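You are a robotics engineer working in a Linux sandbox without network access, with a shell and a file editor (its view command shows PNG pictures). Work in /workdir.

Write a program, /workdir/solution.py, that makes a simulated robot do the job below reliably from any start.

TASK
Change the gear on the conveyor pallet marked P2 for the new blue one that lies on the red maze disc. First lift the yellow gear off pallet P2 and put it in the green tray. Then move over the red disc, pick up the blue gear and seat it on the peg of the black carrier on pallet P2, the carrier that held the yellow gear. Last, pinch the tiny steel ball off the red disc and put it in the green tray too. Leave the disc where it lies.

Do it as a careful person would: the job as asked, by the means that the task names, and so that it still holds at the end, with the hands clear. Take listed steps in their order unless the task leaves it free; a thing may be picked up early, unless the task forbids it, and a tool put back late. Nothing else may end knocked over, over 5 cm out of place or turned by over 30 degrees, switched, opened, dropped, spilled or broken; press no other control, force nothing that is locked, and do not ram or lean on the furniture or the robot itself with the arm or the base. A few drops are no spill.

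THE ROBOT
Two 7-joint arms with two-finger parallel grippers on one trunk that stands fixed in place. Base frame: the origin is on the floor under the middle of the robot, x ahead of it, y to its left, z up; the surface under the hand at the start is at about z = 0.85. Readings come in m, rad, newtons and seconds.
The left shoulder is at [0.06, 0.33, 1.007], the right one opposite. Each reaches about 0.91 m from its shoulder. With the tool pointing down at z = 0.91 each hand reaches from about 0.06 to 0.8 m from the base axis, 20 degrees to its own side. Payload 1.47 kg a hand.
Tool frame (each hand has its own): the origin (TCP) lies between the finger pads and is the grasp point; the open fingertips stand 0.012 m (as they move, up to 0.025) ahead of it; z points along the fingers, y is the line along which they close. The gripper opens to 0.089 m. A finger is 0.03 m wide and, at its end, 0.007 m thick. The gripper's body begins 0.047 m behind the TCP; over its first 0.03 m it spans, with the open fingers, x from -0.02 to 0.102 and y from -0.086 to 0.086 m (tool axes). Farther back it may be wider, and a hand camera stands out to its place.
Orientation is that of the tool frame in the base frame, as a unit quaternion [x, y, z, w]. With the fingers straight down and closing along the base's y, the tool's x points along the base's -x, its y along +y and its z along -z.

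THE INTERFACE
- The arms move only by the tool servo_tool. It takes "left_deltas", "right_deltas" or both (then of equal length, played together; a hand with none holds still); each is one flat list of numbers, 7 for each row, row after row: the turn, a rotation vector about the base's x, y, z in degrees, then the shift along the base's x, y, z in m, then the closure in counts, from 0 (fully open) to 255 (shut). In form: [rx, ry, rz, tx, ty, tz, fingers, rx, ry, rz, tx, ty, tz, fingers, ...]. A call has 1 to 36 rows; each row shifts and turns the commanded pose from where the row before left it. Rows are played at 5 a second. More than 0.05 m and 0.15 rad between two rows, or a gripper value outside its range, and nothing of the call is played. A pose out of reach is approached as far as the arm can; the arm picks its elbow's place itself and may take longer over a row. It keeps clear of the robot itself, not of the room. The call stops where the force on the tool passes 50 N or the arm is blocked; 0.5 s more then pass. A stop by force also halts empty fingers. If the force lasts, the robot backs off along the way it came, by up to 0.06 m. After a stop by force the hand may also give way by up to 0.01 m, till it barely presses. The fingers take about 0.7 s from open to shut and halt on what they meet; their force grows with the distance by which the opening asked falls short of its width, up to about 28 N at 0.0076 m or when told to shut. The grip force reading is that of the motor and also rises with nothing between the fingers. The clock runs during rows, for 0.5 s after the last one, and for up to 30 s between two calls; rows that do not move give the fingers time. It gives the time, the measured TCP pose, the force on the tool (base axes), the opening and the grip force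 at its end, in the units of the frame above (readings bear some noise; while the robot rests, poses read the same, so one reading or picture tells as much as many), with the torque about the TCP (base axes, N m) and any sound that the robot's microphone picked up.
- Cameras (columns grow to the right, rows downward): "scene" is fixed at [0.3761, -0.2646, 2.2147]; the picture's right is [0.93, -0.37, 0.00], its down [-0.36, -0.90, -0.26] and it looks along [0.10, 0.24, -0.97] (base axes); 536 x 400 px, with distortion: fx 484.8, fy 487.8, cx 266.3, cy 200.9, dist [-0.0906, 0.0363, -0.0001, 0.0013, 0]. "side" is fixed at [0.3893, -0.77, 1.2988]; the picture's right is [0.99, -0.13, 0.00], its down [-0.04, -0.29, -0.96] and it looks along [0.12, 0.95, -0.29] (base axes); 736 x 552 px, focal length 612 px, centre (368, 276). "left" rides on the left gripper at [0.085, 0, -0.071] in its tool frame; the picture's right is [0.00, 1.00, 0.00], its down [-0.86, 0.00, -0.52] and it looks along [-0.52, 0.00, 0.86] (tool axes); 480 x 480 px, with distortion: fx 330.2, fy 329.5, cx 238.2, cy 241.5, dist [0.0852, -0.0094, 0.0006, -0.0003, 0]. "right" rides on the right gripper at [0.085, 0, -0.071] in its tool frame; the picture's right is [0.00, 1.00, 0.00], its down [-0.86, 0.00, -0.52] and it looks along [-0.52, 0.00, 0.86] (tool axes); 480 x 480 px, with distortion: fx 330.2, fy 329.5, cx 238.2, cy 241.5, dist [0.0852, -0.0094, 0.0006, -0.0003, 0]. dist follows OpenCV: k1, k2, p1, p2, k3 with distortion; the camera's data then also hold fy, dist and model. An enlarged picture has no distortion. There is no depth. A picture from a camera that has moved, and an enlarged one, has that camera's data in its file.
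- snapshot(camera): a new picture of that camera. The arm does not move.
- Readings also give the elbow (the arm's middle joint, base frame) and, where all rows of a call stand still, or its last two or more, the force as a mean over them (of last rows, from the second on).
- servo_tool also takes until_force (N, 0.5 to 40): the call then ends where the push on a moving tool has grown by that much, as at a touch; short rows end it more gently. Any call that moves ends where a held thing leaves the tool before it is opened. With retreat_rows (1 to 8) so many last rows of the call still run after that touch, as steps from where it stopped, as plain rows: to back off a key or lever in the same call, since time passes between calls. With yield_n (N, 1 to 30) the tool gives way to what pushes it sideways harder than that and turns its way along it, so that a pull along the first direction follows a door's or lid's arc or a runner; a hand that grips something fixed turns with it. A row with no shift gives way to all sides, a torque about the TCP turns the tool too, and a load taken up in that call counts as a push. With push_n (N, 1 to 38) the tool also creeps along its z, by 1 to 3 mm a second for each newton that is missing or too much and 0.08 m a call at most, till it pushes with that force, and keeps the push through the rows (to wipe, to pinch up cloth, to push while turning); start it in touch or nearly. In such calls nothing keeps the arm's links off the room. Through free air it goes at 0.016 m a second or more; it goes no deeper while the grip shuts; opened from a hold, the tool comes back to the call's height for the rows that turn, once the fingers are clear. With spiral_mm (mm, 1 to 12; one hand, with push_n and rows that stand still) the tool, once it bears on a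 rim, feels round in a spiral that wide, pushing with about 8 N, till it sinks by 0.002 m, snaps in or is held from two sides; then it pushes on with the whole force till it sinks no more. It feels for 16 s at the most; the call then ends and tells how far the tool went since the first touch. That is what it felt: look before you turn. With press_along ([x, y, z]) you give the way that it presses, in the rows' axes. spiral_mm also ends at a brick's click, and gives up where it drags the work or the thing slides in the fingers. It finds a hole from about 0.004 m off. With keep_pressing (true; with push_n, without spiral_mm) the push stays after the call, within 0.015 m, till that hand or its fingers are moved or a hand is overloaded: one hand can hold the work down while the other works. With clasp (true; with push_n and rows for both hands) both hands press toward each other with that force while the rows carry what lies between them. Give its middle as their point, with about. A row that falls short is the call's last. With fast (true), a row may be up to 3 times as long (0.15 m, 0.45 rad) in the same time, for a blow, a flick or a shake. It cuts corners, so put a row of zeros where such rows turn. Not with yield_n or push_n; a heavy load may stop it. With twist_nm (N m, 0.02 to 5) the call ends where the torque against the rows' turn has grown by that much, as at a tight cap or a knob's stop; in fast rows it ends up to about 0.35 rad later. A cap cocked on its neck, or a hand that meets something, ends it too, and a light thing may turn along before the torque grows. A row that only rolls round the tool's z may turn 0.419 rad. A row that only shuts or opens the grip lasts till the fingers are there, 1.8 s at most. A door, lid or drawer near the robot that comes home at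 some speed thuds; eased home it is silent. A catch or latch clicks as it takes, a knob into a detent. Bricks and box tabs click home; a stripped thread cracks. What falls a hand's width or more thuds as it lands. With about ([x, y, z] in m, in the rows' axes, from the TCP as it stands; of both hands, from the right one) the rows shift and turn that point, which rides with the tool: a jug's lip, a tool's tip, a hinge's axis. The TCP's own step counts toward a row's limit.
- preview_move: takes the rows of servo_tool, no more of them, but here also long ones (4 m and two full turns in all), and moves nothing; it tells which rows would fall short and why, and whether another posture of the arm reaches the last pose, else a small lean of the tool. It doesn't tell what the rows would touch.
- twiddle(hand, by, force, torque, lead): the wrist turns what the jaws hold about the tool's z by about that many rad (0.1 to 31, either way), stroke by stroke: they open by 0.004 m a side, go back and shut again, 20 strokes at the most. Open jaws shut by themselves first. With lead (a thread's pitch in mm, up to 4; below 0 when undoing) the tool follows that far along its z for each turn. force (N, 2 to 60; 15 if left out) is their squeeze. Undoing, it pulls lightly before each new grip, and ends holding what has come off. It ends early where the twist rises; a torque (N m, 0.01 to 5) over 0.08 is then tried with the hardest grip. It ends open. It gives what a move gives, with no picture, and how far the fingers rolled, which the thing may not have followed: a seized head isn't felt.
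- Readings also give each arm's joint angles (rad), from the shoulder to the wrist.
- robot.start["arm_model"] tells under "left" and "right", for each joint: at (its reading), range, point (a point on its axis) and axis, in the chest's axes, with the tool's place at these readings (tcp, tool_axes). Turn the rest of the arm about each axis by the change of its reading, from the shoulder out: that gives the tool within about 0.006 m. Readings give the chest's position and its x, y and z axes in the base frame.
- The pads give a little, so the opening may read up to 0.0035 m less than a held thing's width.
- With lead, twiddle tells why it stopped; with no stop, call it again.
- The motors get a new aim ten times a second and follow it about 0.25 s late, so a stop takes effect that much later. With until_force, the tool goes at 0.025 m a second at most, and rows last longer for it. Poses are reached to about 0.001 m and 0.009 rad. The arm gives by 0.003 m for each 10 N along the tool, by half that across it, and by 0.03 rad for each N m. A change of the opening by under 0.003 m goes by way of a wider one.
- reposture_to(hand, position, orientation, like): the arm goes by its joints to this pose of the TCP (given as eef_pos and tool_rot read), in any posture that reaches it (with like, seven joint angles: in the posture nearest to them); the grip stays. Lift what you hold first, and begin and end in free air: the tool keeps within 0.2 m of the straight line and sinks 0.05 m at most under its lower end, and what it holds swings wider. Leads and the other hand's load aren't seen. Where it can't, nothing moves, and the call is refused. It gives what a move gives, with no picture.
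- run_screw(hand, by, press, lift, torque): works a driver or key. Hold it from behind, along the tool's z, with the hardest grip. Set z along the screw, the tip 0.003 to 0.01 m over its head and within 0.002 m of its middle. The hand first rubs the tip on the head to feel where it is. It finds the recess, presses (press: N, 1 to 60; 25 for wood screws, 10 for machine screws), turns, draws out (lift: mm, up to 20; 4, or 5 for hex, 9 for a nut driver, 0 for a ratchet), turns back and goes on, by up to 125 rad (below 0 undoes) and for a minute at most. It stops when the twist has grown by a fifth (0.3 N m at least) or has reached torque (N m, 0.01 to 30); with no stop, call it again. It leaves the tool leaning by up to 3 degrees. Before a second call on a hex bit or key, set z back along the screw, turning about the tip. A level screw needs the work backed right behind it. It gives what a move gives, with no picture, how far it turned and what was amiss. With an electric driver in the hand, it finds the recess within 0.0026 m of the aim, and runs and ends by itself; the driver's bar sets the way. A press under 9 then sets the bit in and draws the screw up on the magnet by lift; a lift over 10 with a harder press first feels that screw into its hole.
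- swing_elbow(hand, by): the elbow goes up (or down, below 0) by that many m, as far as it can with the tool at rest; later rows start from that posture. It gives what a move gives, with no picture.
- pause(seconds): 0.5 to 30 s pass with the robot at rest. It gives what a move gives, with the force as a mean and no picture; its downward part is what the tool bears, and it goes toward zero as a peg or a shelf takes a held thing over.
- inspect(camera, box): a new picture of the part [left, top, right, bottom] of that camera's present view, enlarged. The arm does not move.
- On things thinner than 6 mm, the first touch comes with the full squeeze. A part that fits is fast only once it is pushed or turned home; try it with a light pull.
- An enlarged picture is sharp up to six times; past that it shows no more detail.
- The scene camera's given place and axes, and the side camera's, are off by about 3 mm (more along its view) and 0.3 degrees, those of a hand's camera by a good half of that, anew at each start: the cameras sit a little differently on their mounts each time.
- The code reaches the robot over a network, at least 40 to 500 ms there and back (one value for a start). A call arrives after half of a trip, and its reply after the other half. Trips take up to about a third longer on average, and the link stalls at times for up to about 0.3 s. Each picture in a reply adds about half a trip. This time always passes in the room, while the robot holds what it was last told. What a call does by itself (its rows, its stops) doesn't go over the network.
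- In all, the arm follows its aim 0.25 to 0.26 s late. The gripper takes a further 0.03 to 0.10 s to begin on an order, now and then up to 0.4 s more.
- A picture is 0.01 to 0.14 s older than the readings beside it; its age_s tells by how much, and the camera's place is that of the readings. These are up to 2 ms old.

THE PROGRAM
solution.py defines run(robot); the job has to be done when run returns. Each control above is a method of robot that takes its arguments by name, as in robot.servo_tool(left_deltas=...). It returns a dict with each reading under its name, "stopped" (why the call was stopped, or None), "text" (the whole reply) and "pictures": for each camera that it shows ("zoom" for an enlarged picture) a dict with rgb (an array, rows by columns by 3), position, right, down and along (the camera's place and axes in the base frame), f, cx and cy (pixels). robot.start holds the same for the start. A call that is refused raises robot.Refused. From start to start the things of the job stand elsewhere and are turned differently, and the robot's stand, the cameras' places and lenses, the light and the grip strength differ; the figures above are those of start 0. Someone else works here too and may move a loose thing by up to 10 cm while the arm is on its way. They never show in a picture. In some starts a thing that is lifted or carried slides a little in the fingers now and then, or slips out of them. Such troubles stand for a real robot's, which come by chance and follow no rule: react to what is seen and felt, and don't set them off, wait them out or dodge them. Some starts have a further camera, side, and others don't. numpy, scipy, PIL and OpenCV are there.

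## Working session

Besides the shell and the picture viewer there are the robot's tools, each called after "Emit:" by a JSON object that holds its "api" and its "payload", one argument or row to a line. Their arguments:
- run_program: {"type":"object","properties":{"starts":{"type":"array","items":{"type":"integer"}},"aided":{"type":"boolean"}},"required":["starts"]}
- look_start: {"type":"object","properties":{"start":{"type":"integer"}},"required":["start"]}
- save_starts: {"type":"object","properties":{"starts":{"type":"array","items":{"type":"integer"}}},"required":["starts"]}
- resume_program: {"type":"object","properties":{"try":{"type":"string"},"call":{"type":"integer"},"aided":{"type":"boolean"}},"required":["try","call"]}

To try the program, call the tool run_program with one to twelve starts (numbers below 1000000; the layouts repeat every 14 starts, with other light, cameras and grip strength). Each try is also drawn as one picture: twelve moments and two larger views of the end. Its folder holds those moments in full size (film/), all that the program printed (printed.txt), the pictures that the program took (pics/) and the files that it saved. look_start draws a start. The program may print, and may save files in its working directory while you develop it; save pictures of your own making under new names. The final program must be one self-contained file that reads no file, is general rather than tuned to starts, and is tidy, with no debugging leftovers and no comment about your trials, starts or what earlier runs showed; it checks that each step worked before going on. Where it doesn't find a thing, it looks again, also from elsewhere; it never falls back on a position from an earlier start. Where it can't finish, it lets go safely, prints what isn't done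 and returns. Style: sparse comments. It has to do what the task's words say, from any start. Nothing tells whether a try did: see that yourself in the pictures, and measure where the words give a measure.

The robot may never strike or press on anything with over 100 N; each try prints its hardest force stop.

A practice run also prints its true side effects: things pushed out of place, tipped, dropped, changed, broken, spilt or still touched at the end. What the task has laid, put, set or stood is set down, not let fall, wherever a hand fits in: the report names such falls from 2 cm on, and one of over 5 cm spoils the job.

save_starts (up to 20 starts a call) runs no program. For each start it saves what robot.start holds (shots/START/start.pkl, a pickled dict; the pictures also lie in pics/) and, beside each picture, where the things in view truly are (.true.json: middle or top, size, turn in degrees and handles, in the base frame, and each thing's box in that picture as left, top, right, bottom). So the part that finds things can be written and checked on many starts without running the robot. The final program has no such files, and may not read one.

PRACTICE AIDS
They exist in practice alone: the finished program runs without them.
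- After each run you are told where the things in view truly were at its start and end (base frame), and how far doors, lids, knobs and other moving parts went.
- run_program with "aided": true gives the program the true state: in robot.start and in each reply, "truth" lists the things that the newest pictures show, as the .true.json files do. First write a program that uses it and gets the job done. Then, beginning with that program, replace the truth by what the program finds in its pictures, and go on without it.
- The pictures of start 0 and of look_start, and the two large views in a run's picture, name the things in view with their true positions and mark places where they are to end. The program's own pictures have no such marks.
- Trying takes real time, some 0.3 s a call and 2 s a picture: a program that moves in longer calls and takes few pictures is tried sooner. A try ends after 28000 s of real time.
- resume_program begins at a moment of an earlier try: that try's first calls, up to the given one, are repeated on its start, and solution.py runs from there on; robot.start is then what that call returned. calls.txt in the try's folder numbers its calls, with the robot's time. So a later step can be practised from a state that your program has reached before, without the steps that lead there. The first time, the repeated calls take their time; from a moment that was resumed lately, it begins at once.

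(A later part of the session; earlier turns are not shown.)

```bash
cd /workdir && cat dev/build.sh && wc -l dev/p*.py && cat dev/p4_job.py
```

```text
#!/bin/bash
cd /workdir
python3 - "$@" <<'P'
import sys
j=open('dev/p4_job.py').read().replace('#BALL\n',open('dev/p5_ball.py').read())
s=open('dev/p1_vision.py').read()+open('dev/p2_more.py').read()+open('dev/p3_motion.py').read()+j
open('dev/clean.py','w').write(s)
if 'clean' not in sys.argv: s+=open('dev/p9_dev.py').read()
open('solution.py','w').write(s)
P
python3 -c "exec(open('solution.py').read())" && wc -l dev/clean.py
  338 dev/p1_vision.py
   50 dev/p2_more.py
  321 dev/p3_motion.py
  351 dev/p4_job.py
  101 dev/p5_ball.py
   66 dev/p9_dev.py
 1227 total


# ---------------------------------------------------------------- the job

TILTS = (0, 12, 22, 30, 38, 48)
PINCH = 0.022
ATTEMPTS = 5
Load = namedtuple("Load", "part hold")
PINCH_HOLD = Pose(UP * (fingertip(PINCH) - BALL_RADIUS), tool_axes(0, 0))
PINCH_HULL = np.minimum(gripper_hull(PINCH), [1, 1, fingertip(PINCH) - 0.013])


def gear_holds(part, tilt):
    """Tool poses in a gear's frame in which the pads bear squarely on its teeth."""
    lowest = fingertip(2 * part.radius) * np.cos(np.radians(tilt)) + 0.015 * np.sin(np.radians(tilt))
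    pitch = 360 / part.teeth
    turns = np.arange(0, 360, pitch / 2) if part.teeth % 2 else np.arange(pitch / 2, 360, pitch)
    return stack([Pose(UP * (0.01 + lowest - part.height / 2), tool_axes(turn + 90, tilt)) for turn in turns])


def placings(hold, spots):
    """Tool poses that have a held thing flat at one of the spots, turned any way."""
    return stack([Pose(spot, yawed(turn)) for spot in spots for turn in range(0, 360, 10)]).then(hold)


def alike(a, b):
    return np.linalg.norm(a.position - b.position) < 0.008 and turn_between(a.axes, b.axes) < 6


def gear_opening(part):
    return min(OPEN, 2 * part.radius + 0.016)


class Job:
    def __init__(self, robot):
        self.robot, self.cell = robot, Cell()
        readings = dict(robot.start)
        self.arms = [Arm(robot, name, readings, self.cell) for name in ("left", "right")]
        self.placed, self.empty_pinches = set(), []

    def call_on(self, arm):
        for other in self.arms:
            if other is not arm:
                other.park()
        return arm

    # ---- finding

    def overview(self, parts):
        """Get rough places from the fixed cameras, with the arms out of the way; tells whether all were found."""
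        self.call_on(None)
        for camera in ("scene", "side"):
            if parts and camera in self.robot.start["pictures"]:
                view = View(self.robot.snapshot(camera=camera)["pictures"][camera])
                parts = [part for part in parts if not self.see_roughly(part, view)]
        return not parts

    def see_roughly(self, part, view):
        def at_level(level):
            return detect(part, view, level + part.height / 2, level + part.height / 2, *WORKSPACE)

        if part.teeth and CARRIER in self.cell:
            thing = at_level(self.cell.seat[2])
            if thing is None or self.cell.off_conveyor(thing.centre) > STOP_LEVER_REACH:
                thing = at_level(BENCH + 0.01)
        else:
            thing = at_level(BENCH + {YELLOW: CONVEYOR_ABOVE_BENCH, BLUE: DISC.height}.get(part, 0))
        if thing:
            self.cell[part] = thing
        return bool(thing)

    def viewpoint(self, arms, target, distance, like=None):
        """An arm and a pose from which its camera sees a target clear of the fingers and what they hold."""
        options = []
        for arm in arms:
            off_axis = np.radians(12 if arm.load else 27)
            aim = CAMERA + distance * np.array([-np.sin(off_axis), 0, np.cos(off_axis)])
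            turns, tilts = np.mgrid[-90:91:15, 4:45:8].reshape(2, -1)
            axes = np.array([tool_axes(arm.bearing(target) + turn, tilt) for turn, tilt in zip(turns, tilts)])
            if like is None:
                cost = ((tilts - np.degrees(off_axis)) / 15) ** 2
            else:
                axes = np.vstack([axes, [like]])
                cost = turn_between(axes, like) / 10
            poses = Pose(target - axes @ aim, axes)
            cost += arm.rate(poses, arm.hull(), lift=False) + 2 * arm.parked
            options.append((cost.min(), arm, poses.pick(cost.argmin())))
        cost, arm, pose = min(options, key=lambda option: option[0])
        if not np.isfinite(cost):
            raise Trouble("no hand can get a view of the place")
        return arm, pose

    def look_at(self, target, distance, arms=None, like=None):
        arm, pose = self.viewpoint(arms or self.arms, target, distance, like)
        self.call_on(arm).travel(pose)
        if not arm.load:
            arm.set_fingers(OPEN)
        return arm, arm.look()

    def see(self, part, view):
        """Update a part's place from a hand's picture; tells whether it is there."""
        known = self.cell[part]
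        if part.teeth:
            thing = see_gear(view, known)
        elif part is DISC:
            thing = see_disc(view, known)
        else:
            thing = detect(part, view, known.centre[2], known.centre[2], known.centre, 0.25, known)
        if thing is None or thing.support < (0.5 if part.teeth else 0.2):
            return False
        self.cell[part] = thing
        return True

    def find(self, part):
        """Look at a part from close by, searching for it if it is not where it was."""
        distance = 0.14 + 1.9 * part.radius
        for search in (lambda: part in self.cell, lambda: self.overview([part]), lambda: self.sweep(part)):
            if search():
                view = self.look_at(self.cell[part].centre, distance)[1]
                if self.see(part, view):
                    return view
        raise Trouble(f"the {part.name} is not to be seen")

    def sweep(self, part):
        """Search the bench and the conveyor's near side with the hands' cameras."""
        return any(self.see_roughly(part, self.look_at(np.array([x, y, BENCH + 0.08]), 0.42)[1])
                   for x, y in ((0.55, -0.1), (0.5, 0.2), (0.45, 0.45), (0.35, 0.05), (0.4, -0.35)))

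    def survey(self):
        self.overview([YELLOW, BLUE, TRAY, DISC])
        view = self.find(YELLOW)
        seat = self.cell[YELLOW].centre - UP * YELLOW.height / 2
        self.cell[CARRIER] = Thing(CARRIER, seat - UP * CARRIER.height / 2, yawed(carrier_direction(view, seat)), 0)
        for part in (TRAY, DISC, BLUE):
            if part not in self.cell:
                self.find(part)

    # ---- planning

    def tray_spots(self):
        tray = self.cell[TRAY]
        z = TRAY_FLOOR + (YELLOW.height - TRAY.height) / 2
        return frame(tray).carry(np.array([[x, y, z] for x in np.linspace(-0.036, 0.036, 5) for y in (-0.01, 0, 0.01)]))

    def seat_spots(self):
        return [self.cell.seat + UP * BLUE.height / 2]

    def bench_spots(self, part):
        """Free places on the bench, in line with the disc."""
        middle = self.cell[DISC].centre * [1, 1, 0] + UP * (BENCH + part.height / 2)
        spots = [middle + along * self.cell[CARRIER].axes[:, 0] + out * self.cell.inward
                 for along in np.arange(-0.3, 0.31, 0.04) for out in (0.0, -0.04)]
        return [spot for spot in spots if all(thing.outside(spot) > part.radius + 0.015
                                              for other, thing in self.cell.items() if other is not part)]

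    def plan(self, part, spots):
        """The arm and tilt with which to take a gear, and a spot on the bench if it has to change hands or grip."""
        hull = gripper_hull(gear_opening(part))
        ways = [(arm, tilt) for arm in self.arms for tilt in TILTS]
        holds = {tilt: gear_holds(part, tilt) for tilt in TILTS}

        def taking(gear):
            return np.array([arm.rate(gear.then(holds[tilt]), hull, part).min() + ((tilt - 22) / 25) ** 2 for arm, tilt in ways])

        def leaving(places):
            return np.array([arm.rate(placings(holds[tilt].pick(0), places), hull, part).min() for arm, tilt in ways])

        first, last = taking(frame(self.cell[part])), leaving(spots)
        options = [(first + last, 0.0, None)]
        if (first + last).min() > 8:
            options += [(first + leaving([spot]), 4 + (taking(Pose(spot, yawed(0))) + last).min(), spot)
                        for spot in self.bench_spots(part)]
        costs, rest, spot = min(options, key=lambda option: option[0].min() + option[1])
        if not np.isfinite(costs.min() + rest):
            raise Trouble(f"no hand can bring the {part.name} to its place")
        return *ways[costs.argmin()], spot

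    # ---- handling the gears

    def home_in(self, arm, aim, height):
        """Hover over the pose that `aim` gives, until a picture from there bears it out."""
        goal = aim(None, None)
        for _ in range(5):
            arm.travel(goal.raised(height))
            goal, before = aim(arm.look(), goal), goal
            if alike(goal, before):
                return goal
        raise Trouble("the goal does not stay put")

    def take_gear(self, arm, part, tilt):
        holds, hull = gear_holds(part, tilt), gripper_hull(gear_opening(part))

        def aim(view, like):
            if view and not self.see(part, view):
                raise Trouble(f"the {part.name} is no longer under the hand")
            return arm.choose(frame(self.cell[part]).then(holds), hull, part, like)

        self.call_on(arm).set_fingers(OPEN)
        grasp = self.home_in(arm, aim, HOVER)
        arm.line_up(grasp.raised(part.height - 0.003), 0.003)
        grasp, before = aim(arm.look(), grasp), grasp
        if not alike(grasp, before):
            raise Trouble(f"the {part.name} has moved")
        arm.set_fingers(gear_opening(part))
        arm.settle(grasp.raised(part.height - 0.003), 0.0012)
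        if arm.lower(grasp, 6) and arm.pose.position[2] > grasp.position[2] + 0.005:
            raise arm.blocked(grasp, f"came down on the {part.name}")
        arm.set_fingers(0)
        if abs(arm.width - 1.9 * part.radius) > 0.008:
            raise Trouble(f"the fingers missed the {part.name}")
        self.placed.discard(part)
        arm.load = Load(part, frame(self.cell.pop(part)).inverse().then(arm.pose))
        arm.rise(PEG_HEIGHT + 0.01)

    def see_load(self, arm, view):
        """Measure how the gear lies in the fingers; it may have slid."""
        part, hold = arm.load
        gear = see_held_gear(view, Thing(part, *arm.pose.then(hold.inverse()), 0))
        if gear:
            arm.load = Load(part, frame(gear).inverse().then(arm.pose))

    def bring_gear(self, arm, spots, landmark, distance, height):
        """Hover over one of the spots with the held gear, having looked at the thing they belong to."""
        part = arm.load.part
        hull = gripper_hull(gear_opening(part))

        def aim(view, like):
            if view:
                self.see_load(arm, view)
                if landmark is TRAY:
                    self.check_tray(arm, view)
            return arm.choose(placings(arm.load.hold, spots()), hull, like=like)

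        if landmark:
            self.find_with(arm, landmark, distance, aim(None, None).axes)
        return self.home_in(arm, aim, height)

    def find_with(self, arm, part, distance=0.36, like=None):
        """Look for the tray or the carrier past what the hand holds."""
        for farther in (0, 0.05, 0.12):
            view = self.look_at(self.cell[part].centre, distance + farther, [arm], like)[1]
            if arm.load.part.teeth:
                self.see_load(arm, view)
            if self.see(part, view):
                return
        raise Trouble(f"the {part.name} is not to be seen")

    def check_tray(self, arm, view):
        """Make sure from right above that the tray still stands where it was measured from farther off."""
        known = self.cell[TRAY]
        if self.see(TRAY, view) and apart(self.cell[TRAY].centre, known.centre) < 0.01:
            self.cell[TRAY] = known
        else:
            self.find_with(arm, TRAY)

    def let_go(self, arm, opening):
        """Open the fingers round a thing that stands, and leave it."""
        part, hold = arm.load
        self.cell[part], arm.load = Thing(part, *arm.pose.then(hold.inverse()), 0), None
        arm.set_fingers(opening)
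        arm.rise(part.height)

    def set_gear_down(self, arm, spots, landmark=None):
        goal = self.bring_gear(arm, spots, landmark, 0.33, 0.095 if landmark else 0.04)
        arm.line_up(goal.raised(0.012), 0.003)
        if not arm.lower(goal.raised(-0.015), 4, 0.003) or arm.pose.position[2] > goal.position[2] + 0.01:
            raise arm.blocked(goal, f"could not set the {arm.load.part.name} down")
        self.let_go(arm, gear_opening(arm.load.part))

    def seat_gear(self, arm):
        for _ in range(3):
            goal = self.bring_gear(arm, self.seat_spots, CARRIER, 0.21, PEG_HEIGHT + ROOM_TO_TRAVEL + 0.003)
            arm.line_up(goal.raised(PEG_HEIGHT + 0.005), 0.0009)
            if arm.lower(goal.raised(-0.01), 6, 0.003) and arm.pose.position[2] < goal.position[2] + 0.007:
                return self.let_go(arm, gear_opening(BLUE))
            arm.rise(0.02)
        raise Trouble("the blue gear does not go onto the peg")

    def move_gear(self, part, spots, put):
        while True:
            arm, tilt, rest = self.plan(part, spots())
            self.take_gear(arm, part, tilt)
            if rest is None:
                put(arm)
                self.placed.add(part)
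                return
            self.set_gear_down(arm, lambda: [rest])
            self.find(part)

    # ---- the steps

    def in_tray(self, thing):
        tray = self.cell[TRAY]
        return tray.outside(thing.centre) < -TRAY_WALL and thing.centre[2] < tray.top - 0.02

    def clear_yellow(self):
        if YELLOW not in self.placed:
            self.move_gear(YELLOW, self.tray_spots, lambda arm: self.set_gear_down(arm, self.tray_spots, TRAY))
        self.see(TRAY, self.find(YELLOW))
        if not self.in_tray(self.cell[YELLOW]):
            self.placed.discard(YELLOW)
            raise Trouble("the yellow gear is not in the tray")

    def fit_blue(self):
        if BLUE not in self.placed:
            self.see(DISC, self.find(BLUE))
            self.move_gear(BLUE, self.seat_spots, self.seat_gear)
        self.find(BLUE)
        gear, seat = self.cell[BLUE], self.cell.seat
        if apart(gear.centre, seat) > 0.008 or abs(gear.foot - seat[2]) > 0.008 or gear.lean > 6:
            self.placed.discard(BLUE)
            raise Trouble("the blue gear does not sit on the peg")
#BALL
    def finish(self):
        """Clear the hands, and look once more at whatever no longer seems to be where it was left."""
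        left = dict(self.cell)
        self.overview([YELLOW, BLUE])
        for part, step in ((YELLOW, self.clear_yellow), (BLUE, self.fit_blue)):
            if apart(self.cell[part].centre, left[part].centre) > 0.04:
                step()
        self.call_on(None)

    def free_hands(self):
        for arm in self.arms:
            if arm.load and arm.load.part.teeth:
                self.set_gear_down(arm, lambda: self.bench_spots(arm.load.part))
            elif not arm.load:
                arm.set_fingers(min(OPEN, arm.width + 0.016))

    def do(self, step):
        for attempt in range(ATTEMPTS):
            try:
                if attempt:
                    self.free_hands()
                step()
                return True
            except (Trouble, self.robot.Refused) as trouble:
                print(f"Setback: {trouble}")
        return False


def run(robot):
    job = Job(robot)
    steps = [("find the gears, the tray and the disc", job.survey), ("put the yellow gear in the tray", job.clear_yellow),
             ("seat the blue gear on the peg", job.fit_blue), ("put the steel ball in the tray", job.clear_ball),
             ("check the result with the hands clear", job.finish)]
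    for index, (_, step) in enumerate(steps):
        if not job.do(step):
            print("Not done:", "; ".join(name for name, _ in steps[index:]))
            break
    job.do(lambda: job.call_on(None))
```

```bash
cd /workdir && cat dev/p5_ball.py dev/p9_dev.py && sed 's/ j \[[^]]*\]//' runs/011_start4/log.txt | cut -c1-190
```

```text
    # ---- handling the ball

    def scan_for_ball(self, middle):
        """Look at an area from several sides: glare and screws under the disc's cover do not agree between them."""
        places, trust = self.cell.ball_places(middle, 0.11, 0.001)
        for miss in self.empty_pinches:
            trust[np.linalg.norm(places - miss, axis=-1) < 0.006] *= 0.7
        arm, scores = self.viewpoint(self.arms, middle, 0.24)[0], []
        for turn, tilt in ((0, 27), (-70, 8), (0, 4), (70, 8), (35, 20), (-35, 36)):
            view = self.look_at(middle, 0.24, [arm], tool_axes(arm.bearing(middle) + turn, tilt))[1]
            scores.append(cv2.dilate(ball_scores(arm.look_closely(view, middle, 0.115), places), np.ones((3, 3))))
            if len(scores) > 2:
                agreed = np.sort(scores, axis=0)[-2:].mean(0) * trust
                centre, score = peak(agreed, places)
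                if score > max(0.2, 1.3 * agreed[np.linalg.norm(places - centre, axis=-1) > 0.01].max()):
                    break
        if score > 0.18:
            self.cell[BALL] = Thing(BALL, centre, yawed(0), score)
        return score > 0.18

    def find_ball(self):
        """Search the disc first, then the tray and the bench."""
        self.find(DISC)
        disc, tray = self.cell[DISC], self.cell[TRAY]
        bench = [disc.centre + along * self.cell[CARRIER].axes[:, 0] + out * self.cell.inward
                 for along in (0.16, -0.16, 0, 0.32, -0.32, 0.48, -0.48) for out in (0.04, -0.08)]
        areas = [disc.centre + UP * DISC.height / 2, tray.centre - UP * TRAY.height / 2]
        areas += [spot for spot in bench if abs(spot[1]) < 0.5]
        if not any(self.scan_for_ball(area) for area in areas):
            raise Trouble("the steel ball is not to be seen")

    def see_ball(self, arm, view, radius):
        """Update the ball's place from an enlarged picture of where it should be; tells whether it is there."""
        known = self.cell[BALL].centre
        places, trust = self.cell.ball_places(known, radius, 0.0004)
        centre, score = peak(ball_scores(arm.look_closely(view, known, radius + 0.015), places) * trust, places)
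        if score > 0.13:
            self.cell[BALL] = Thing(BALL, centre, yawed(0), score)
        return score > 0.13

    def ball_spots(self):
        """Places on the tray's floor, clear of its walls and of the gear."""
        z = TRAY_FLOOR + BALL_RADIUS - TRAY.height / 2
        grid = np.array([[x, y, z] for x in np.arange(-0.07, 0.071, 0.01) for y in (-0.02, 0, 0.02)])
        return [spot for spot in frame(self.cell[TRAY]).carry(grid)
                if apart(spot, self.cell[YELLOW].centre) > YELLOW.radius + 0.018]

    def take_ball(self):
        def pinches():
            return placings(PINCH_HOLD, [self.cell[BALL].centre])

        def aim(view, like):
            if view and not self.see_ball(arm, view, 0.007):
                raise arm.blocked(like, "does not see the steel ball under it")
            return arm.choose(pinches(), PINCH_HULL, BALL, like)

        arm = min(self.arms, key=lambda arm: 2 * arm.parked + sum(
            arm.rate(poses, PINCH_HULL, BALL).min() for poses in (pinches(), placings(PINCH_HOLD, self.ball_spots()))))
        self.call_on(arm).set_fingers(PINCH)
        pinch = self.home_in(arm, aim, 0.035)
        arm.line_up(pinch.raised(0.014), 0.0012)
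        if not arm.lower(pinch.raised(-0.01), 3, 0.002) or arm.pose.position[2] > pinch.position[2] + 0.006:
            raise arm.blocked(pinch, "did not come down beside the steel ball")
        arm.set_fingers(0)
        ball = self.cell.pop(BALL)
        self.placed.discard(BALL)
        if abs(arm.width - 2 * BALL_RADIUS) > BALL_RADIUS:
            self.empty_pinches.append(ball.centre)
            raise arm.blocked(pinch, "missed the steel ball")
        arm.load = Load(BALL, PINCH_HOLD)
        arm.rise(0.015)
        return arm

    def set_ball_down(self, arm, spots, in_tray=True):
        def aim(view, like):
            if view and in_tray:
                self.check_tray(arm, view)
            return arm.choose(placings(PINCH_HOLD, spots()), PINCH_HULL, like=like)

        goal = self.home_in(arm, aim, 0.095 if in_tray else 0.035)
        arm.line_up(goal.raised(0.014), 0.003)
        if not arm.lower(goal.raised(-0.012), 3, 0.002) or arm.pose.position[2] > goal.position[2] + 0.01:
            raise arm.blocked(goal, "could not set the steel ball down")
        self.let_go(arm, PINCH)

    def clear_ball(self):
        if BALL not in self.placed:
            holder = next((arm for arm in self.arms if arm.load), None)
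            if holder is None:
                self.find_ball()
                holder = self.take_ball()
            self.set_ball_down(holder, self.ball_spots)
            self.placed.add(BALL)
        arm, view = self.look_at(self.cell[BALL].centre, 0.22)
        if not self.see_ball(arm, view, 0.03):
            self.find_ball()
        if not self.in_tray(self.cell[BALL]):
            self.placed.discard(BALL)
            raise Trouble("the steel ball is not in the tray")



# ================= development harness
import pickle as _pk, time as _tm, traceback as _tb
_run = run
NAMES = {YELLOW: '9-tooth gear', BLUE: '12-tooth gear', TRAY: 'passed-parts tray', DISC: 'maze disc', CARRIER: 'carrier', BALL: 'steel ball'}
LOG = []
def log(*a):
    LOG.append(' '.join(str(x) for x in a)); open('log.txt', 'w').write('\n'.join(LOG) + '\n')
class Proxy:
    def __init__(s, r):
        s.r = r; s.start = r.start; s.Refused = r.Refused; s.T = {}; s.tag = ''; s.n = 0; s.last = r.start; s.note(r.start); s.calls = 0
    def note(s, rep):
        for t in rep.get('truth', []) or []:
            old = s.T.get(t['name'])
            if old and 'centre' in t and t['name'] in NAMES.values() and np.linalg.norm(np.subtract(old['centre'], t['centre'])) > 0.004:
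                log('      truth', t['name'], t['centre'], 'tilt', t.get('tilt'))
            s.T[t['name']] = t
    def __getattr__(s, name):
        f = getattr(s.r, name)
        def call(**k):
            rep = f(**k); s.calls += 1; s.note(rep)
            if name in ('snapshot', 'inspect'):
                s.n += 1
                _pk.dump({'rep': rep, 'T': dict(s.T), 'last': {a: b for a, b in s.last.items() if a not in ('pictures', 'truth')}}, open(f'p{s.n:02d}{s.tag}.pkl', 'wb'))
                log(f'   #{s.calls} picture {s.n}', name, k['camera'], s.tag); s.tag = ''
            elif 'time_s' in rep:
                h = 'left' if 'left_deltas' in k else 'right'
                d = np.reshape(k.get(h + '_deltas', [0] * 7), (-1, 7))
                err = (np.array(rep[h + '_eef_pos']) - s.last[h + '_eef_pos'] - d[:, 3:6].sum(0)) * 1e3
                A = Rotation.from_quat(rep[h + '_tool_rot']).as_matrix()
                ex = [f'{a}:{str(b)[:60]}' for a, b in rep.items() if not a.startswith(('left_', 'right_', 'chest', 'time_s', 'text', 'pictures', 'truth', 'right joints allow', 'left joints allow', 'stopped in')) and b]
                log(f'   #{s.calls} t{rep["time_s"]}', h[0], f'{len(d)}r', rep[h + '_eef_pos'], f'az{tool_turn(A):.0f} tilt{np.degrees(np.arccos(min(1,-A[2,2]))):.0f}', 'err', err.round(1).tolist(), 'w', rep[h + '_gripper_width'],
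                    'j', np.round(rep[h + '_joint angles'], 1).tolist(), 'F', rep[h + '_force'], {a: b for a, b in k.items() if 'deltas' not in a} or '', *ex)
                s.last = rep
            return rep
        return call
def _err(job, th):
    t = job.robot.T.get(NAMES[th.part])
    if not t: return np.round(th.centre, 4).tolist()
    c = np.array(t.get('centre', t.get('top'))) - (th.part is CARRIER) * UP * .0025
    return f'{np.round(th.centre,3).tolist()} err {np.round((th.centre - c) * 1e3, 1).tolist()}'
def _hook(name, after):
    f = getattr(Job, name)
    def g(self, *a, **k):
        t0 = _tm.process_time(); r = f(self, *a, **k); after(self, r, _tm.process_time() - t0, *a); return r
    setattr(Job, name, g)
def _seen(job, r, dt, part, view):
    th = job.cell.get(part)
    log(' see', part.name, r, *((_err(job, th), f'yaw {th.yaw:.0f} lean {th.lean:.1f} sup {th.support:.2f}') if r else ()), f'{dt:.1f}s')
_hook('see', _seen); _hook('see_roughly', _seen)
def _load(job, r, dt, arm, view):
    th = Thing(arm.load.part, *arm.pose.then(arm.load.hold.inverse()), 0)
    log(' load', _err(job, th), 'hold', np.round(arm.load.hold.inverse().position * 1e3, 1).tolist(), f'tilt {np.degrees(np.arccos(min(1,-arm.load.hold.axes[2,2]))):.1f}', 'cam', np.round(np.median(arm.fingertip_errors or [[0,0]],axis=0) * 1e3, 1).tolist())
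_hook('see_load', _load)
_hook('plan', lambda job, r, dt, part, spots: log('PLAN', part.name, r[0].name, r[1], r[2], f'{dt:.1f}s'))
_hook('scan_for_ball', lambda job, r, dt, *a: log(' scan', r, _err(job, job.cell[BALL]) + f' sup {job.cell[BALL].support:.2f}' if r else '', f'{dt:.1f}s'))
_hook('see_ball', lambda job, r, dt, *a: log(' ball', r, _err(job, job.cell[BALL]), f'sup {job.cell[BALL].support:.2f}', f'{dt:.1f}s'))
_init = Trouble.__init__
def _ti(self, *a): log('TROUBLE', *a); _init(self, *a)
Trouble.__init__ = _ti
def run(robot):
    p = Proxy(robot)
    try: _run(p)
    except Exception: log(_tb.format_exc()); print(_tb.format_exc()[-700:])
    print('end', p.last['time_s'], 'pictures', p.n)
   #1 t7.8 l 34r [0.199, 0.5796, 1.2074] az60 tilt0 err [-1.0, -0.4, 0.4] w 0.0887 F [-0.7, -0.4, -0.1] 
   #2 t11.9 r 17r [0.1999, -0.5802, 1.2071] az-60 tilt0 err [-0.1, -0.2, 0.1] w 0.0889 F [-0.5, 0.1, -0.2] 
   #3 picture 1 snapshot scene 
 see yellow gear True [0.736, -0.131, 1.028] err [3.4, 13.4, 2.5] yaw 50 lean 0.0 sup 0.61 0.9s
 see blue gear True [0.469, -0.066, 0.893] err [8.9, -5.6, 0.5] yaw 90 lean 0.0 sup 0.59 0.2s
 see green tray True [0.515, 0.456, 0.885] err [7.7, 14.0, 0.0] yaw 83 lean 0.0 sup 0.46 0.1s
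 see red disc True [0.445, -0.0445, 0.862] yaw 135 lean 0.0 sup 0.42 0.1s
   #4 t19.7 r 26r [0.6944, -0.1432, 1.1442] az17 tilt28 err [1.6, 0.3, -1.5] w 0.0889 F [-0.1, 1.3, -0.1] 
   #5 picture 2 snapshot right 
 see yellow gear True [0.733, -0.143, 1.026] err [-0.2, 1.2, 0.5] yaw 47 lean 0.0 sup 0.97 0.3s
PLAN yellow gear right 30 [0.4460303  0.25548463 0.8685    ] 2.0s
   #6 t24.2 r 4r [0.7319, -0.1429, 1.0942] az37 tilt30 err [-0.9, -0.1, 1.6] w 0.0889 F [0.5, -0.6, 0.2] 
   #7 picture 3 snapshot right 
 see yellow gear True [0.733, -0.143, 1.026] err [-0.4, 1.2, 0.4] yaw 47 lean 0.0 sup 0.96 0.2s
   #8 t26.0 r 3r [0.7319, -0.1427, 1.083] az37 tilt30 err [-0.7, 0.1, -0.6] w 0.0889 F [-0.1, 0.2, -0.4] {'until_force': 6}
   #9 t27.4 r 3r [0.732, -0.1432, 1.0708] az37 tilt30 err [-0.6, -0.4, -0.8] w 0.0889 F [-0.9, 1.1, 0.5] {'until_force': 6}
   #10 picture 4 snapshot right 
 see yellow gear True [0.732, -0.143, 1.026] err [-0.5, 1.1, 0.5] yaw 87 lean 0.0 sup 0.96 0.2s
   #11 t30.4 r 9r [0.7337, -0.142, 1.0374] az37 tilt30 err [1.2, 0.9, -0.2] w 0.0889 F [0.2, -0.5, 0.7] {'until_force': 6}
   #12 t32.0 r 1r [0.7337, -0.1423, 1.0382] az37 tilt30 err [0.0, -0.3, 0.8] w 0.0824 F [0.6, -0.2, 2.2] 
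      truth 9-tooth gear [0.733, -0.145, 1.056] tilt 0
   #13 t34.1 r 7r [0.7339, -0.1435, 1.0678] az37 tilt30 err [0.2, -1.2, -0.4] w 0.0824 F [0.9, 0.1, -1.2] {'until_force': 20}
      truth 9-tooth gear [0.447, 0.258, 0.868] tilt 0
   #14 t40.7 r 32r [0.4455, 0.2573, 1.0166] az60 tilt29 err [-1.4, 0.8, 96.4] w 0.0001 F [0.2, 0.6, -2.7]  stopped:stopped in row 29 (right hand): the held thing left the tool heard:thud
TROUBLE the yellow gear slipped out of the right hand
   #15 t41.8 r 1r [0.4461, 0.2574, 1.0174] az60 tilt29 err [0.6, 0.1, 0.8] w 0.0159 F [0.1, -0.4, 0.2] 
Traceback (most recent call last):
  File "solution.py", line 1224, in run
    try: _run(p)
         ~~~~^^^
  File "solution.py", line 1157, in run
    if not job.do(step):
           ~~~~~~^^^^^^
  File "solution.py", line 1144, in do
    step()
    ~~~~^^
  File "solution.py", line 1007, in clear_yellow
    self.move_gear(YELLOW, self.tray_spots, lambda arm: self.set_gear_down(arm, self.tray_spots, TRAY))
    ~~~~~~~~~~~~~~^^^^^^^^^^^^^^^^^^^^^^^^^^^^^^^^^^^^^^^^^^^^^^^^^^^^^^^^^^^^^^^^^^^^^^^^^^^^^^^^^^^^^
  File "solution.py", line 990, in move_gear
    arm, tilt, rest = self.plan(part, spots())
                      ~~~~~~~~~^^^^^^^^^^^^^^^
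  File "solution.py", line 1206, in g
    t0 = _tm.process_time(); r = f(self, *a, **k); after(self, r, _tm.process_time() - t0, *a); return r
                                 ~^^^^^^^^^^^^^^^
  File "solution.py", line 877, in plan
    first, last = taking(frame(self.cell[part])), leaving(spots)
                               ~~~~~~~~~^^^^^^
KeyError: <<run_path>.Part object at 0x7f66eb69be00>
```

```bash
cd /workdir && cat dev/p1_vision.py dev/p2_more.py
```

```text
"""Swap the yellow gear on pallet P2 for the blue one, then clear the steel ball into the green tray."""
from collections import namedtuple

import cv2
import numpy as np
from scipy.ndimage import map_coordinates
from scipy.optimize import least_squares
from scipy.spatial.transform import Rotation

UP = np.array([0.0, 0.0, 1.0])
BENCH = 0.85
CONVEYOR_ABOVE_BENCH = 0.16
WORKSPACE = ((0.45, 0.05), 0.6)
BALL_RADIUS = 0.004
PEG_RADIUS, PEG_HEIGHT = 0.009, 0.02
PIN_OFFSET, PIN_RADIUS, PIN_HEIGHT = 0.048, 0.005, 0.016
PALLET_HALF_WIDTH, STOP_LEVER_REACH = 0.085, 0.14
TRAY_FLOOR, TRAY_WALL = 0.004, 0.008


class Trouble(Exception):
    """A step did not work; it may be tried again."""


def wrap(degrees, period=360.0):
    return (degrees + period / 2) % period - period / 2


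def heading(degrees):
    return np.array([np.cos(np.radians(degrees)), np.sin(np.radians(degrees)), 0.0])


def azimuth(vector):
    return np.degrees(np.arctan2(vector[1], vector[0]))


def yawed(degrees):
    return np.column_stack([heading(degrees), heading(degrees + 90), UP])


def apart(a, b):
    return float(np.hypot(a[0] - b[0], a[1] - b[1]))


def spread(items, count):
    return items[::max(1, int(np.ceil(len(items) / count)))]


# ---------------------------------------------------------------- the things

class Part:
    """A prism: `outline` is the signed distance to its plan, `tint` how much a pixel has its colour."""

    def __init__(self, name, outline, height, tint, levels, teeth=0):
        self.name, self.outline, self.height = name, outline, height
        self.tint, self.levels, self.teeth = tint, levels, teeth
        turns = np.linspace(0, 2 * np.pi, 216, endpoint=False)
        ways = np.column_stack([np.cos(turns), np.sin(turns)])
        steps = np.arange(0, 0.15, 0.0001)
        reach = steps[(outline(ways[:, :1] * steps, ways[:, 1:] * steps) > 0).argmax(1)]
        self.radius = reach.max()
        self.rims = np.array([np.column_stack([ways * reach[:, None], np.full(len(ways), z)])
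                              for z in (-height / 2, height / 2)])


def gear_outline(teeth, root, tip):
    phase = np.linspace(0, 0.5, 51)
    profile = root + (tip - root) * np.interp(phase, np.linspace(0, 0.5, 6), [1, 0.97, 0.7, 0.27, 0.02, 0])
    flank = 1 / np.hypot(1, np.gradient(profile, phase * 2 * np.pi / teeth) / profile)

    def outline(x, y):
        at = np.abs(wrap(np.arctan2(y, x) * teeth / (2 * np.pi), 1.0))
        return (np.hypot(x, y) - np.interp(at, phase, profile)) * np.interp(at, phase, flank)
    return outline


def box_outline(x, y, half_x, half_y, corner=0.0):
    dx, dy = np.abs(x) - half_x + corner, np.abs(y) - half_y + corner
    return np.hypot(np.maximum(dx, 0), np.maximum(dy, 0)) + np.minimum(np.maximum(dx, dy), 0) - corner


def carrier_outline(x, y):
    return np.minimum(box_outline(x, y, 0.04, 0.0295), box_outline(x, y, 0.062, 0.0155))


def yellowness(r, g, b):
    return (2 * g - r - b - 4 * np.maximum(g - r, 0)) / (r + 25)


def blueness(r, g, b):
    return (b - r) / (b + 25)


def greenness(r, g, b):
    return (g - np.maximum(r, b)) / (g + 25)


def redness(r, g, b):
    return (r - g - np.abs(g - b)) / (r + 25)


def darkness(r, g, b):
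    return 1 - g / np.percentile(g, 85)


YELLOW = Part("yellow gear", gear_outline(9, 0.035, 0.0419), 0.037, yellowness, (0.08, 0.18, 0.35), teeth=9)
BLUE = Part("blue gear", gear_outline(12, 0.0278, 0.0337), 0.037, blueness, (0.12, 0.25, 0.4), teeth=12)
TRAY = Part("green tray", lambda x, y: box_outline(x, y, 0.104, 0.074, 0.015), 0.07, greenness, (0.08, 0.18))
DISC = Part("red disc", lambda x, y: np.hypot(x, y) - 0.1, 0.024, redness, (0.07, 0.25))
BALL = Part("steel ball", lambda x, y: np.hypot(x, y) - BALL_RADIUS, 2 * BALL_RADIUS, None, ())
CARRIER = Part("carrier", carrier_outline, 0.005, darkness, (0.25, 0.45))


class Thing(namedtuple("Thing", "part centre axes support")):
    """A part in its place; `support` is the share of its outline that the picture bore out."""

    @property
    def yaw(self):
        return azimuth(self.axes[:, 0])

    @property
    def lean(self):
        return np.degrees(np.arccos(min(1.0, abs(self.axes[2, 2]))))

    @property
    def half_height(self):
        lean = np.radians(self.lean)
        return self.part.height / 2 * np.cos(lean) + self.part.radius * np.sin(lean)

    @property
    def foot(self):
        return self.centre[2] - self.half_height

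    @property
    def top(self):
        return self.centre[2] + self.half_height

    def outside(self, points):
        local = (np.asarray(points) - self.centre) @ self.axes
        return self.part.outline(local[..., 0], local[..., 1])


# ---------------------------------------------------------------- seeing

class View:
    """A picture, freed of any green cast, with its camera model."""

    def __init__(self, picture, shift=0.0):
        rgb = np.array(picture["rgb"], np.float32)
        pixels = rgb[::4, ::4].reshape(-1, 3)
        grey = pixels[(np.ptp(pixels, axis=1) < 0.35 * pixels.max(1)) & (pixels.max(1) > 50) & (pixels.max(1) < 245)]
        if len(grey) > 0.1 * len(pixels):
            rgb[..., 1] *= np.median((grey[:, 0] + grey[:, 2]) / (2 * grey[:, 1]))
        self.rgb = rgb
        self.position = np.asarray(picture["position"], float) + shift
        self.axes = np.column_stack([picture[name] for name in ("right", "down", "along")])
        self.f = picture["f"]
        self.matrix = np.array([[self.f, 0, picture["cx"]], [0, picture.get("fy", self.f), picture["cy"]], [0, 0, 1.0]])
        self.dist = np.asarray(picture.get("dist", np.zeros(5)), float)

    def project(self, points):
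        local = (np.asarray(points) - self.position) @ self.axes
        x, y = local[..., 0] / local[..., 2], local[..., 1] / local[..., 2]
        k1, k2, p1, p2, k3 = self.dist
        r2 = np.minimum(x * x + y * y, 2.0)
        gain = 1 + r2 * (k1 + r2 * (k2 + r2 * k3))
        bent = np.stack([x * gain + 2 * p1 * x * y + p2 * (r2 + 2 * x * x),
                         y * gain + p1 * (r2 + 2 * y * y) + 2 * p2 * x * y], -1)
        return bent * np.diag(self.matrix)[:2] + self.matrix[:2, 2]

    def rays(self, pixels):
        flat = cv2.undistortPoints(np.asarray(pixels, float).reshape(-1, 1, 2), self.matrix, self.dist)[:, 0]
        rays = np.column_stack([flat, np.ones(len(flat))]) @ self.axes.T
        return rays / np.linalg.norm(rays, axis=1, keepdims=True)

    def on_level(self, pixels, z):
        rays = self.rays(pixels)
        return self.position + rays * ((z - self.position[2]) / np.minimum(rays[:, 2:], -1e-3))

    def scale(self, point):
        """Pixels per metre at a point."""
        return self.f / np.linalg.norm(point - self.position)

    def sees(self, pixels, border=2):
        return np.all((pixels >= border) & (pixels <= np.array(self.rgb.shape[1::-1]) - 1 - border), axis=-1)

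    def sample(self, pixels, image=None):
        image = self.rgb if image is None else image
        at = [pixels[..., 1], pixels[..., 0]]
        return np.stack([map_coordinates(image[..., c], at, order=1, mode="nearest")
                         for c in range(image.shape[2])], -1)

    def tint(self, part):
        return part.tint(*cv2.split(cv2.GaussianBlur(self.rgb, (0, 0), 0.7)))

    def blobs(self, part):
        """The outer contours of the patches that have the part's colour."""
        tint, found = self.tint(part), []
        for level in part.levels:
            mask = cv2.morphologyEx((tint > level).astype(np.uint8), cv2.MORPH_CLOSE, np.ones((3, 3), np.uint8))
            contours, family = cv2.findContours(mask, cv2.RETR_CCOMP, cv2.CHAIN_APPROX_NONE)
            found += [c[:, 0].astype(float) for i, c in enumerate(contours) if len(c) > 30 and family[0, i, 3] < 0]
        return found

    def silhouette(self, part, centre, axes):
        rims = np.clip(self.project(centre + part.rims @ axes.T), -2000, 2000)
        rims = np.round(rims * 16).astype(np.int32)
        mask = np.zeros(self.rgb.shape[:2], np.uint8)
        walls = np.stack([rims[0], rims[1], np.roll(rims[1], 1, 0), np.roll(rims[0], 1, 0)], 1)
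        for polygon in [*rims, *walls]:
            cv2.fillPoly(mask, [polygon], 1, shift=4)
        contours = cv2.findContours(mask, cv2.RETR_EXTERNAL, cv2.CHAIN_APPROX_NONE)[0]
        return max(contours, key=len)[:, 0].astype(float) if contours else np.zeros((0, 2))

    def edges(self, part, contour, reach=3):
        """Sharp colour edges beside a contour that have more of the part's colour on their inside."""
        tangent = np.roll(contour, -3, 0) - np.roll(contour, 3, 0)
        outward = tangent[:, ::-1] * [-1, 1] / (np.linalg.norm(tangent, axis=1, keepdims=True) + 1e-9)
        steps = np.arange(-reach - 1, reach + 1.1, 0.5)
        colours = self.sample(contour[:, None] + steps[:, None] * outward[:, None])
        slope = np.linalg.norm(colours[:, 2:] - colours[:, :-2], axis=2)
        steps, peak = steps[1:-1], slope.max(1)
        at = steps[slope.argmax(1)]
        weight = np.maximum(slope - 0.5 * peak[:, None], 0) * (np.abs(steps - at[:, None]) < 1.6) + 1e-9
        edge = contour + outward * (weight @ steps / weight.sum(1))[:, None]
        tint = self.tint(part)[..., None]
        inner, outer = (self.sample(edge + 2 * side * outward, tint)[:, 0] for side in (-1, 1))
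        sharp = (peak > np.maximum(8, 2.5 * slope.min(1))) & (np.abs(at) < reach)
        return edge[sharp & (inner - outer > 0.4 * part.levels[0]) & self.sees(contour, 4)]


def graze(part, centre, axes, origin, rays):
    """By how far each ray misses the part: 0 on its silhouette."""
    start, way = (origin - centre) @ axes, rays @ axes
    nearest = -way @ start
    faces = (np.array([[-0.5], [0.5]]) * part.height - start[2]) / np.where(abs(way[:, 2]) < 1e-6, 1e-6, way[:, 2])
    ends = np.clip(faces, nearest - 1.3 * part.radius, nearest + 1.3 * part.radius)
    points = start + np.linspace(ends[0], ends[1], 9)[..., None] * way
    miss = part.outline(points[..., 0], points[..., 1])
    beyond = np.abs(points[..., 2]) - part.height / 2
    miss = np.where(beyond > 1e-6, np.maximum(miss, beyond), miss)
    return miss.min(0)


def fit(part, view, edge, centre, axes, free, softness):
    """Fit the part's silhouette to edge pixels; `free` picks from shifts x, y, z and turns about x, y, z."""
    rays, scale = view.rays(spread(edge, 300)), view.scale(centre)

    def place(values):
        change = np.zeros(6)
        change[list(free)] = values
        return centre + change[:3], Rotation.from_rotvec(change[3:] / part.radius).as_matrix() @ axes

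    solved = least_squares(lambda values: graze(part, *place(values), view.position, rays) * scale,
                           np.zeros(len(free)), loss="cauchy", f_scale=softness, x_scale=0.001, max_nfev=25)
    return place(solved.x)


def refine(part, view, centre, axes, free):
    """The part's place in a view, starting from a rough one; None if its colour is not there."""
    size = part.radius * view.scale(centre)
    edge = np.vstack([view.edges(part, contour) for contour in view.blobs(part)] + [np.zeros((0, 2))])
    if len(edge):
        edge = edge[np.abs(graze(part, centre, axes, view.position, view.rays(edge))) < 0.35 * min(part.radius, 0.06)]
    if len(edge) < 15:
        return None
    if part.teeth:
        rays = view.rays(spread(edge, 150))
        starts = [fit(part, view, spread(edge, 100), centre, axes @ yawed(turn), (0, 1, 5), max(1.0, 0.04 * size))
                  for turn in np.arange(3) * 120.0 / part.teeth]
        centre, axes = min(starts, key=lambda s: np.minimum(abs(graze(part, *s, view.position, rays)), 0.003).sum())
    centre, axes = fit(part, view, edge, centre, axes, free, max(1.0, 0.02 * size))
    for reach in (max(2, min(5, size / 15)), 2):
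        contour = view.silhouette(part, centre, axes)
        edge = view.edges(part, contour, reach) if len(contour) > 30 else []
        if len(edge) < 15:
            return None
        centre, axes = fit(part, view, edge, centre, axes, free, 0.6)
    miss = np.abs(graze(part, centre, axes, view.position, view.rays(edge))) * view.scale(centre)
    return Thing(part, centre, axes, np.sum(miss < max(0.8, 0.01 * size)) / len(contour))


def rough_places(part, view, lowest, highest):
    """Where patches of the part's colour and size lie, for a middle between two heights."""
    places = []
    for contour in view.blobs(part):
        (x, y), radius = cv2.minEnclosingCircle(contour.astype(np.float32))
        ray = view.rays([[x, y]])[0]
        size = np.arccos(np.clip(view.rays(contour) @ ray, -1, 1)).max()
        z = np.clip(view.position[2] + ray[2] * part.radius / np.sin(size), lowest, highest)
        centre = view.on_level([[x, y]], z)[0]
        if not 0.6 < size * np.linalg.norm(centre - view.position) / part.radius < 1.45:
            continue
        rim = view.on_level(contour, z + part.height / 2)
        middle, sides, turn = cv2.minAreaRect((rim[:, :2] * 1000).astype(np.float32))
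        if not part.teeth:
            centre = np.array([middle[0] / 1000, middle[1] / 1000, z])
        if all(apart(centre, other) > 0.1 * part.radius for other, _ in places):
            places.append((centre, yawed(turn + 90 * (sides[0] < sides[1]))))
    return places


def detect(part, view, lowest, highest, near=None, within=np.inf, guess=None):
    """The best-fitting flat-lying part in a view, or None."""
    places = [] if guess is None else [(guess.centre, yawed(guess.yaw))]
    places += [place for place in rough_places(part, view, lowest, highest)
               if near is None or apart(place[0], near) < within]
    best = None
    for centre, axes in places:
        close_up = part.radius * view.scale(centre) > 35 and highest > lowest
        thing = refine(part, view, centre, axes, (0, 1, 2, 5) if close_up else (0, 1, 5))
        if thing and (best is None or thing.support > best.support):
            best = thing
        if best and best.support > 0.8:
            break
    return best


def carrier_direction(view, seat):
    """The heading of the carrier's dark ears, which stand out from under a gear on it."""
    turns = np.radians(np.arange(0, 360, 3.0))
    ring = np.stack([np.cos(turns), np.sin(turns), 0 * turns], -1)
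    bright = view.sample(view.project(seat + np.linspace(0.052, 0.06, 5)[:, None, None] * ring)).max(-1)
    dark = np.maximum(0.7 * np.percentile(bright, 70) - bright, 0).sum(0)
    return np.degrees(np.angle(dark @ np.exp(2j * turns))) / 2


def fingertip_errors(view, position, axes, width):
    """How far along the closing axis each open fingertip appears from where it is; nan if it is not clear."""
    shifts = np.arange(-0.007, 0.00701, 0.0001)
    found = []
    for side in (-1, 1):
        tip = np.array([[x, side * (width / 2 + 0.001), 0.012] for x in np.linspace(-0.009, 0.009, 15)])
        pixels = view.project(position + (tip + shifts[:, None, None] * [0, 1, 0]) @ axes.T)
        shade = np.log(view.sample(pixels).mean(-1) + 20)
        step = side * np.median(shade[:-6] - shade[6:], axis=1)
        found.append(shifts[3 + step.argmax()] if step.max() > 0.15 else np.nan)
    return found


def see_gear(view, known):
    """A gear at rest near where it was known to be."""
    return detect(known.part, view, BENCH + 0.015, BENCH + 0.22, known.centre, 0.25, known)


def see_held_gear(view, known):
    gear = refine(known.part, view, known.centre, known.axes, range(6))
    return gear if gear and gear.support > 0.45 else None


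def see_disc(view, known):
    """The disc, from the rim round its red patches."""
    level = known.top
    gap = max(3, int(0.012 * view.scale(known.centre)))
    mask = cv2.morphologyEx((view.tint(DISC) > 0.12).astype(np.uint8), cv2.MORPH_CLOSE, np.ones((gap, gap), np.uint8))
    contours = cv2.findContours(mask, cv2.RETR_EXTERNAL, cv2.CHAIN_APPROX_NONE)[0]
    if not contours:
        return None
    contour = max(contours, key=cv2.contourArea)[:, 0].astype(float)
    contour = contour[view.sees(contour)]
    if len(contour) < 60:
        return None
    rim = view.on_level(spread(contour, 200), level)[:, :2]
    fitted = least_squares(lambda c: np.linalg.norm(rim - c, axis=1) - DISC.radius + 0.002, rim.mean(0), loss="cauchy", f_scale=0.003)
    on_rim = rim[np.abs(fitted.fun) < 0.005] - fitted.x
    support = len(set(azimuth(on_rim.T) // 10)) / 36
    return Thing(DISC, np.array([*fitted.x, known.centre[2]]), known.axes, support)


def ball_scores(view, centres):
    """For a grid of places, how much paler a ball's circle there is than the ring round it."""
    pale = np.log(cv2.GaussianBlur(view.rgb.min(2), (0, 0), 0.6) + 20)
    pixels = view.project(centres)
    size = BALL_RADIUS * view.f / ((centres - view.position) @ view.axes[:, 2:])

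    def ring(share):
        return np.array([cv2.remap(pale, (pixels + share * size * heading(turn)[:2]).astype(np.float32), None,
                                   cv2.INTER_LINEAR, borderMode=cv2.BORDER_REPLICATE) for turn in range(0, 360, 15)])

    steps = np.sort(np.clip(ring(0.7) - ring(1.3), -0.1, 0.7), axis=0)
    return steps[3:14].mean(0) * view.sees(pixels, 6)


def peak(scores, places):
    """The middle of the highest peak, and its height."""
    top = np.unravel_index(scores.argmax(), scores.shape)
    crest = (scores >= scores[top] - 0.03) & (np.linalg.norm(places - places[top], axis=-1) < BALL_RADIUS)
    return places[crest].mean(0), scores[top]
```

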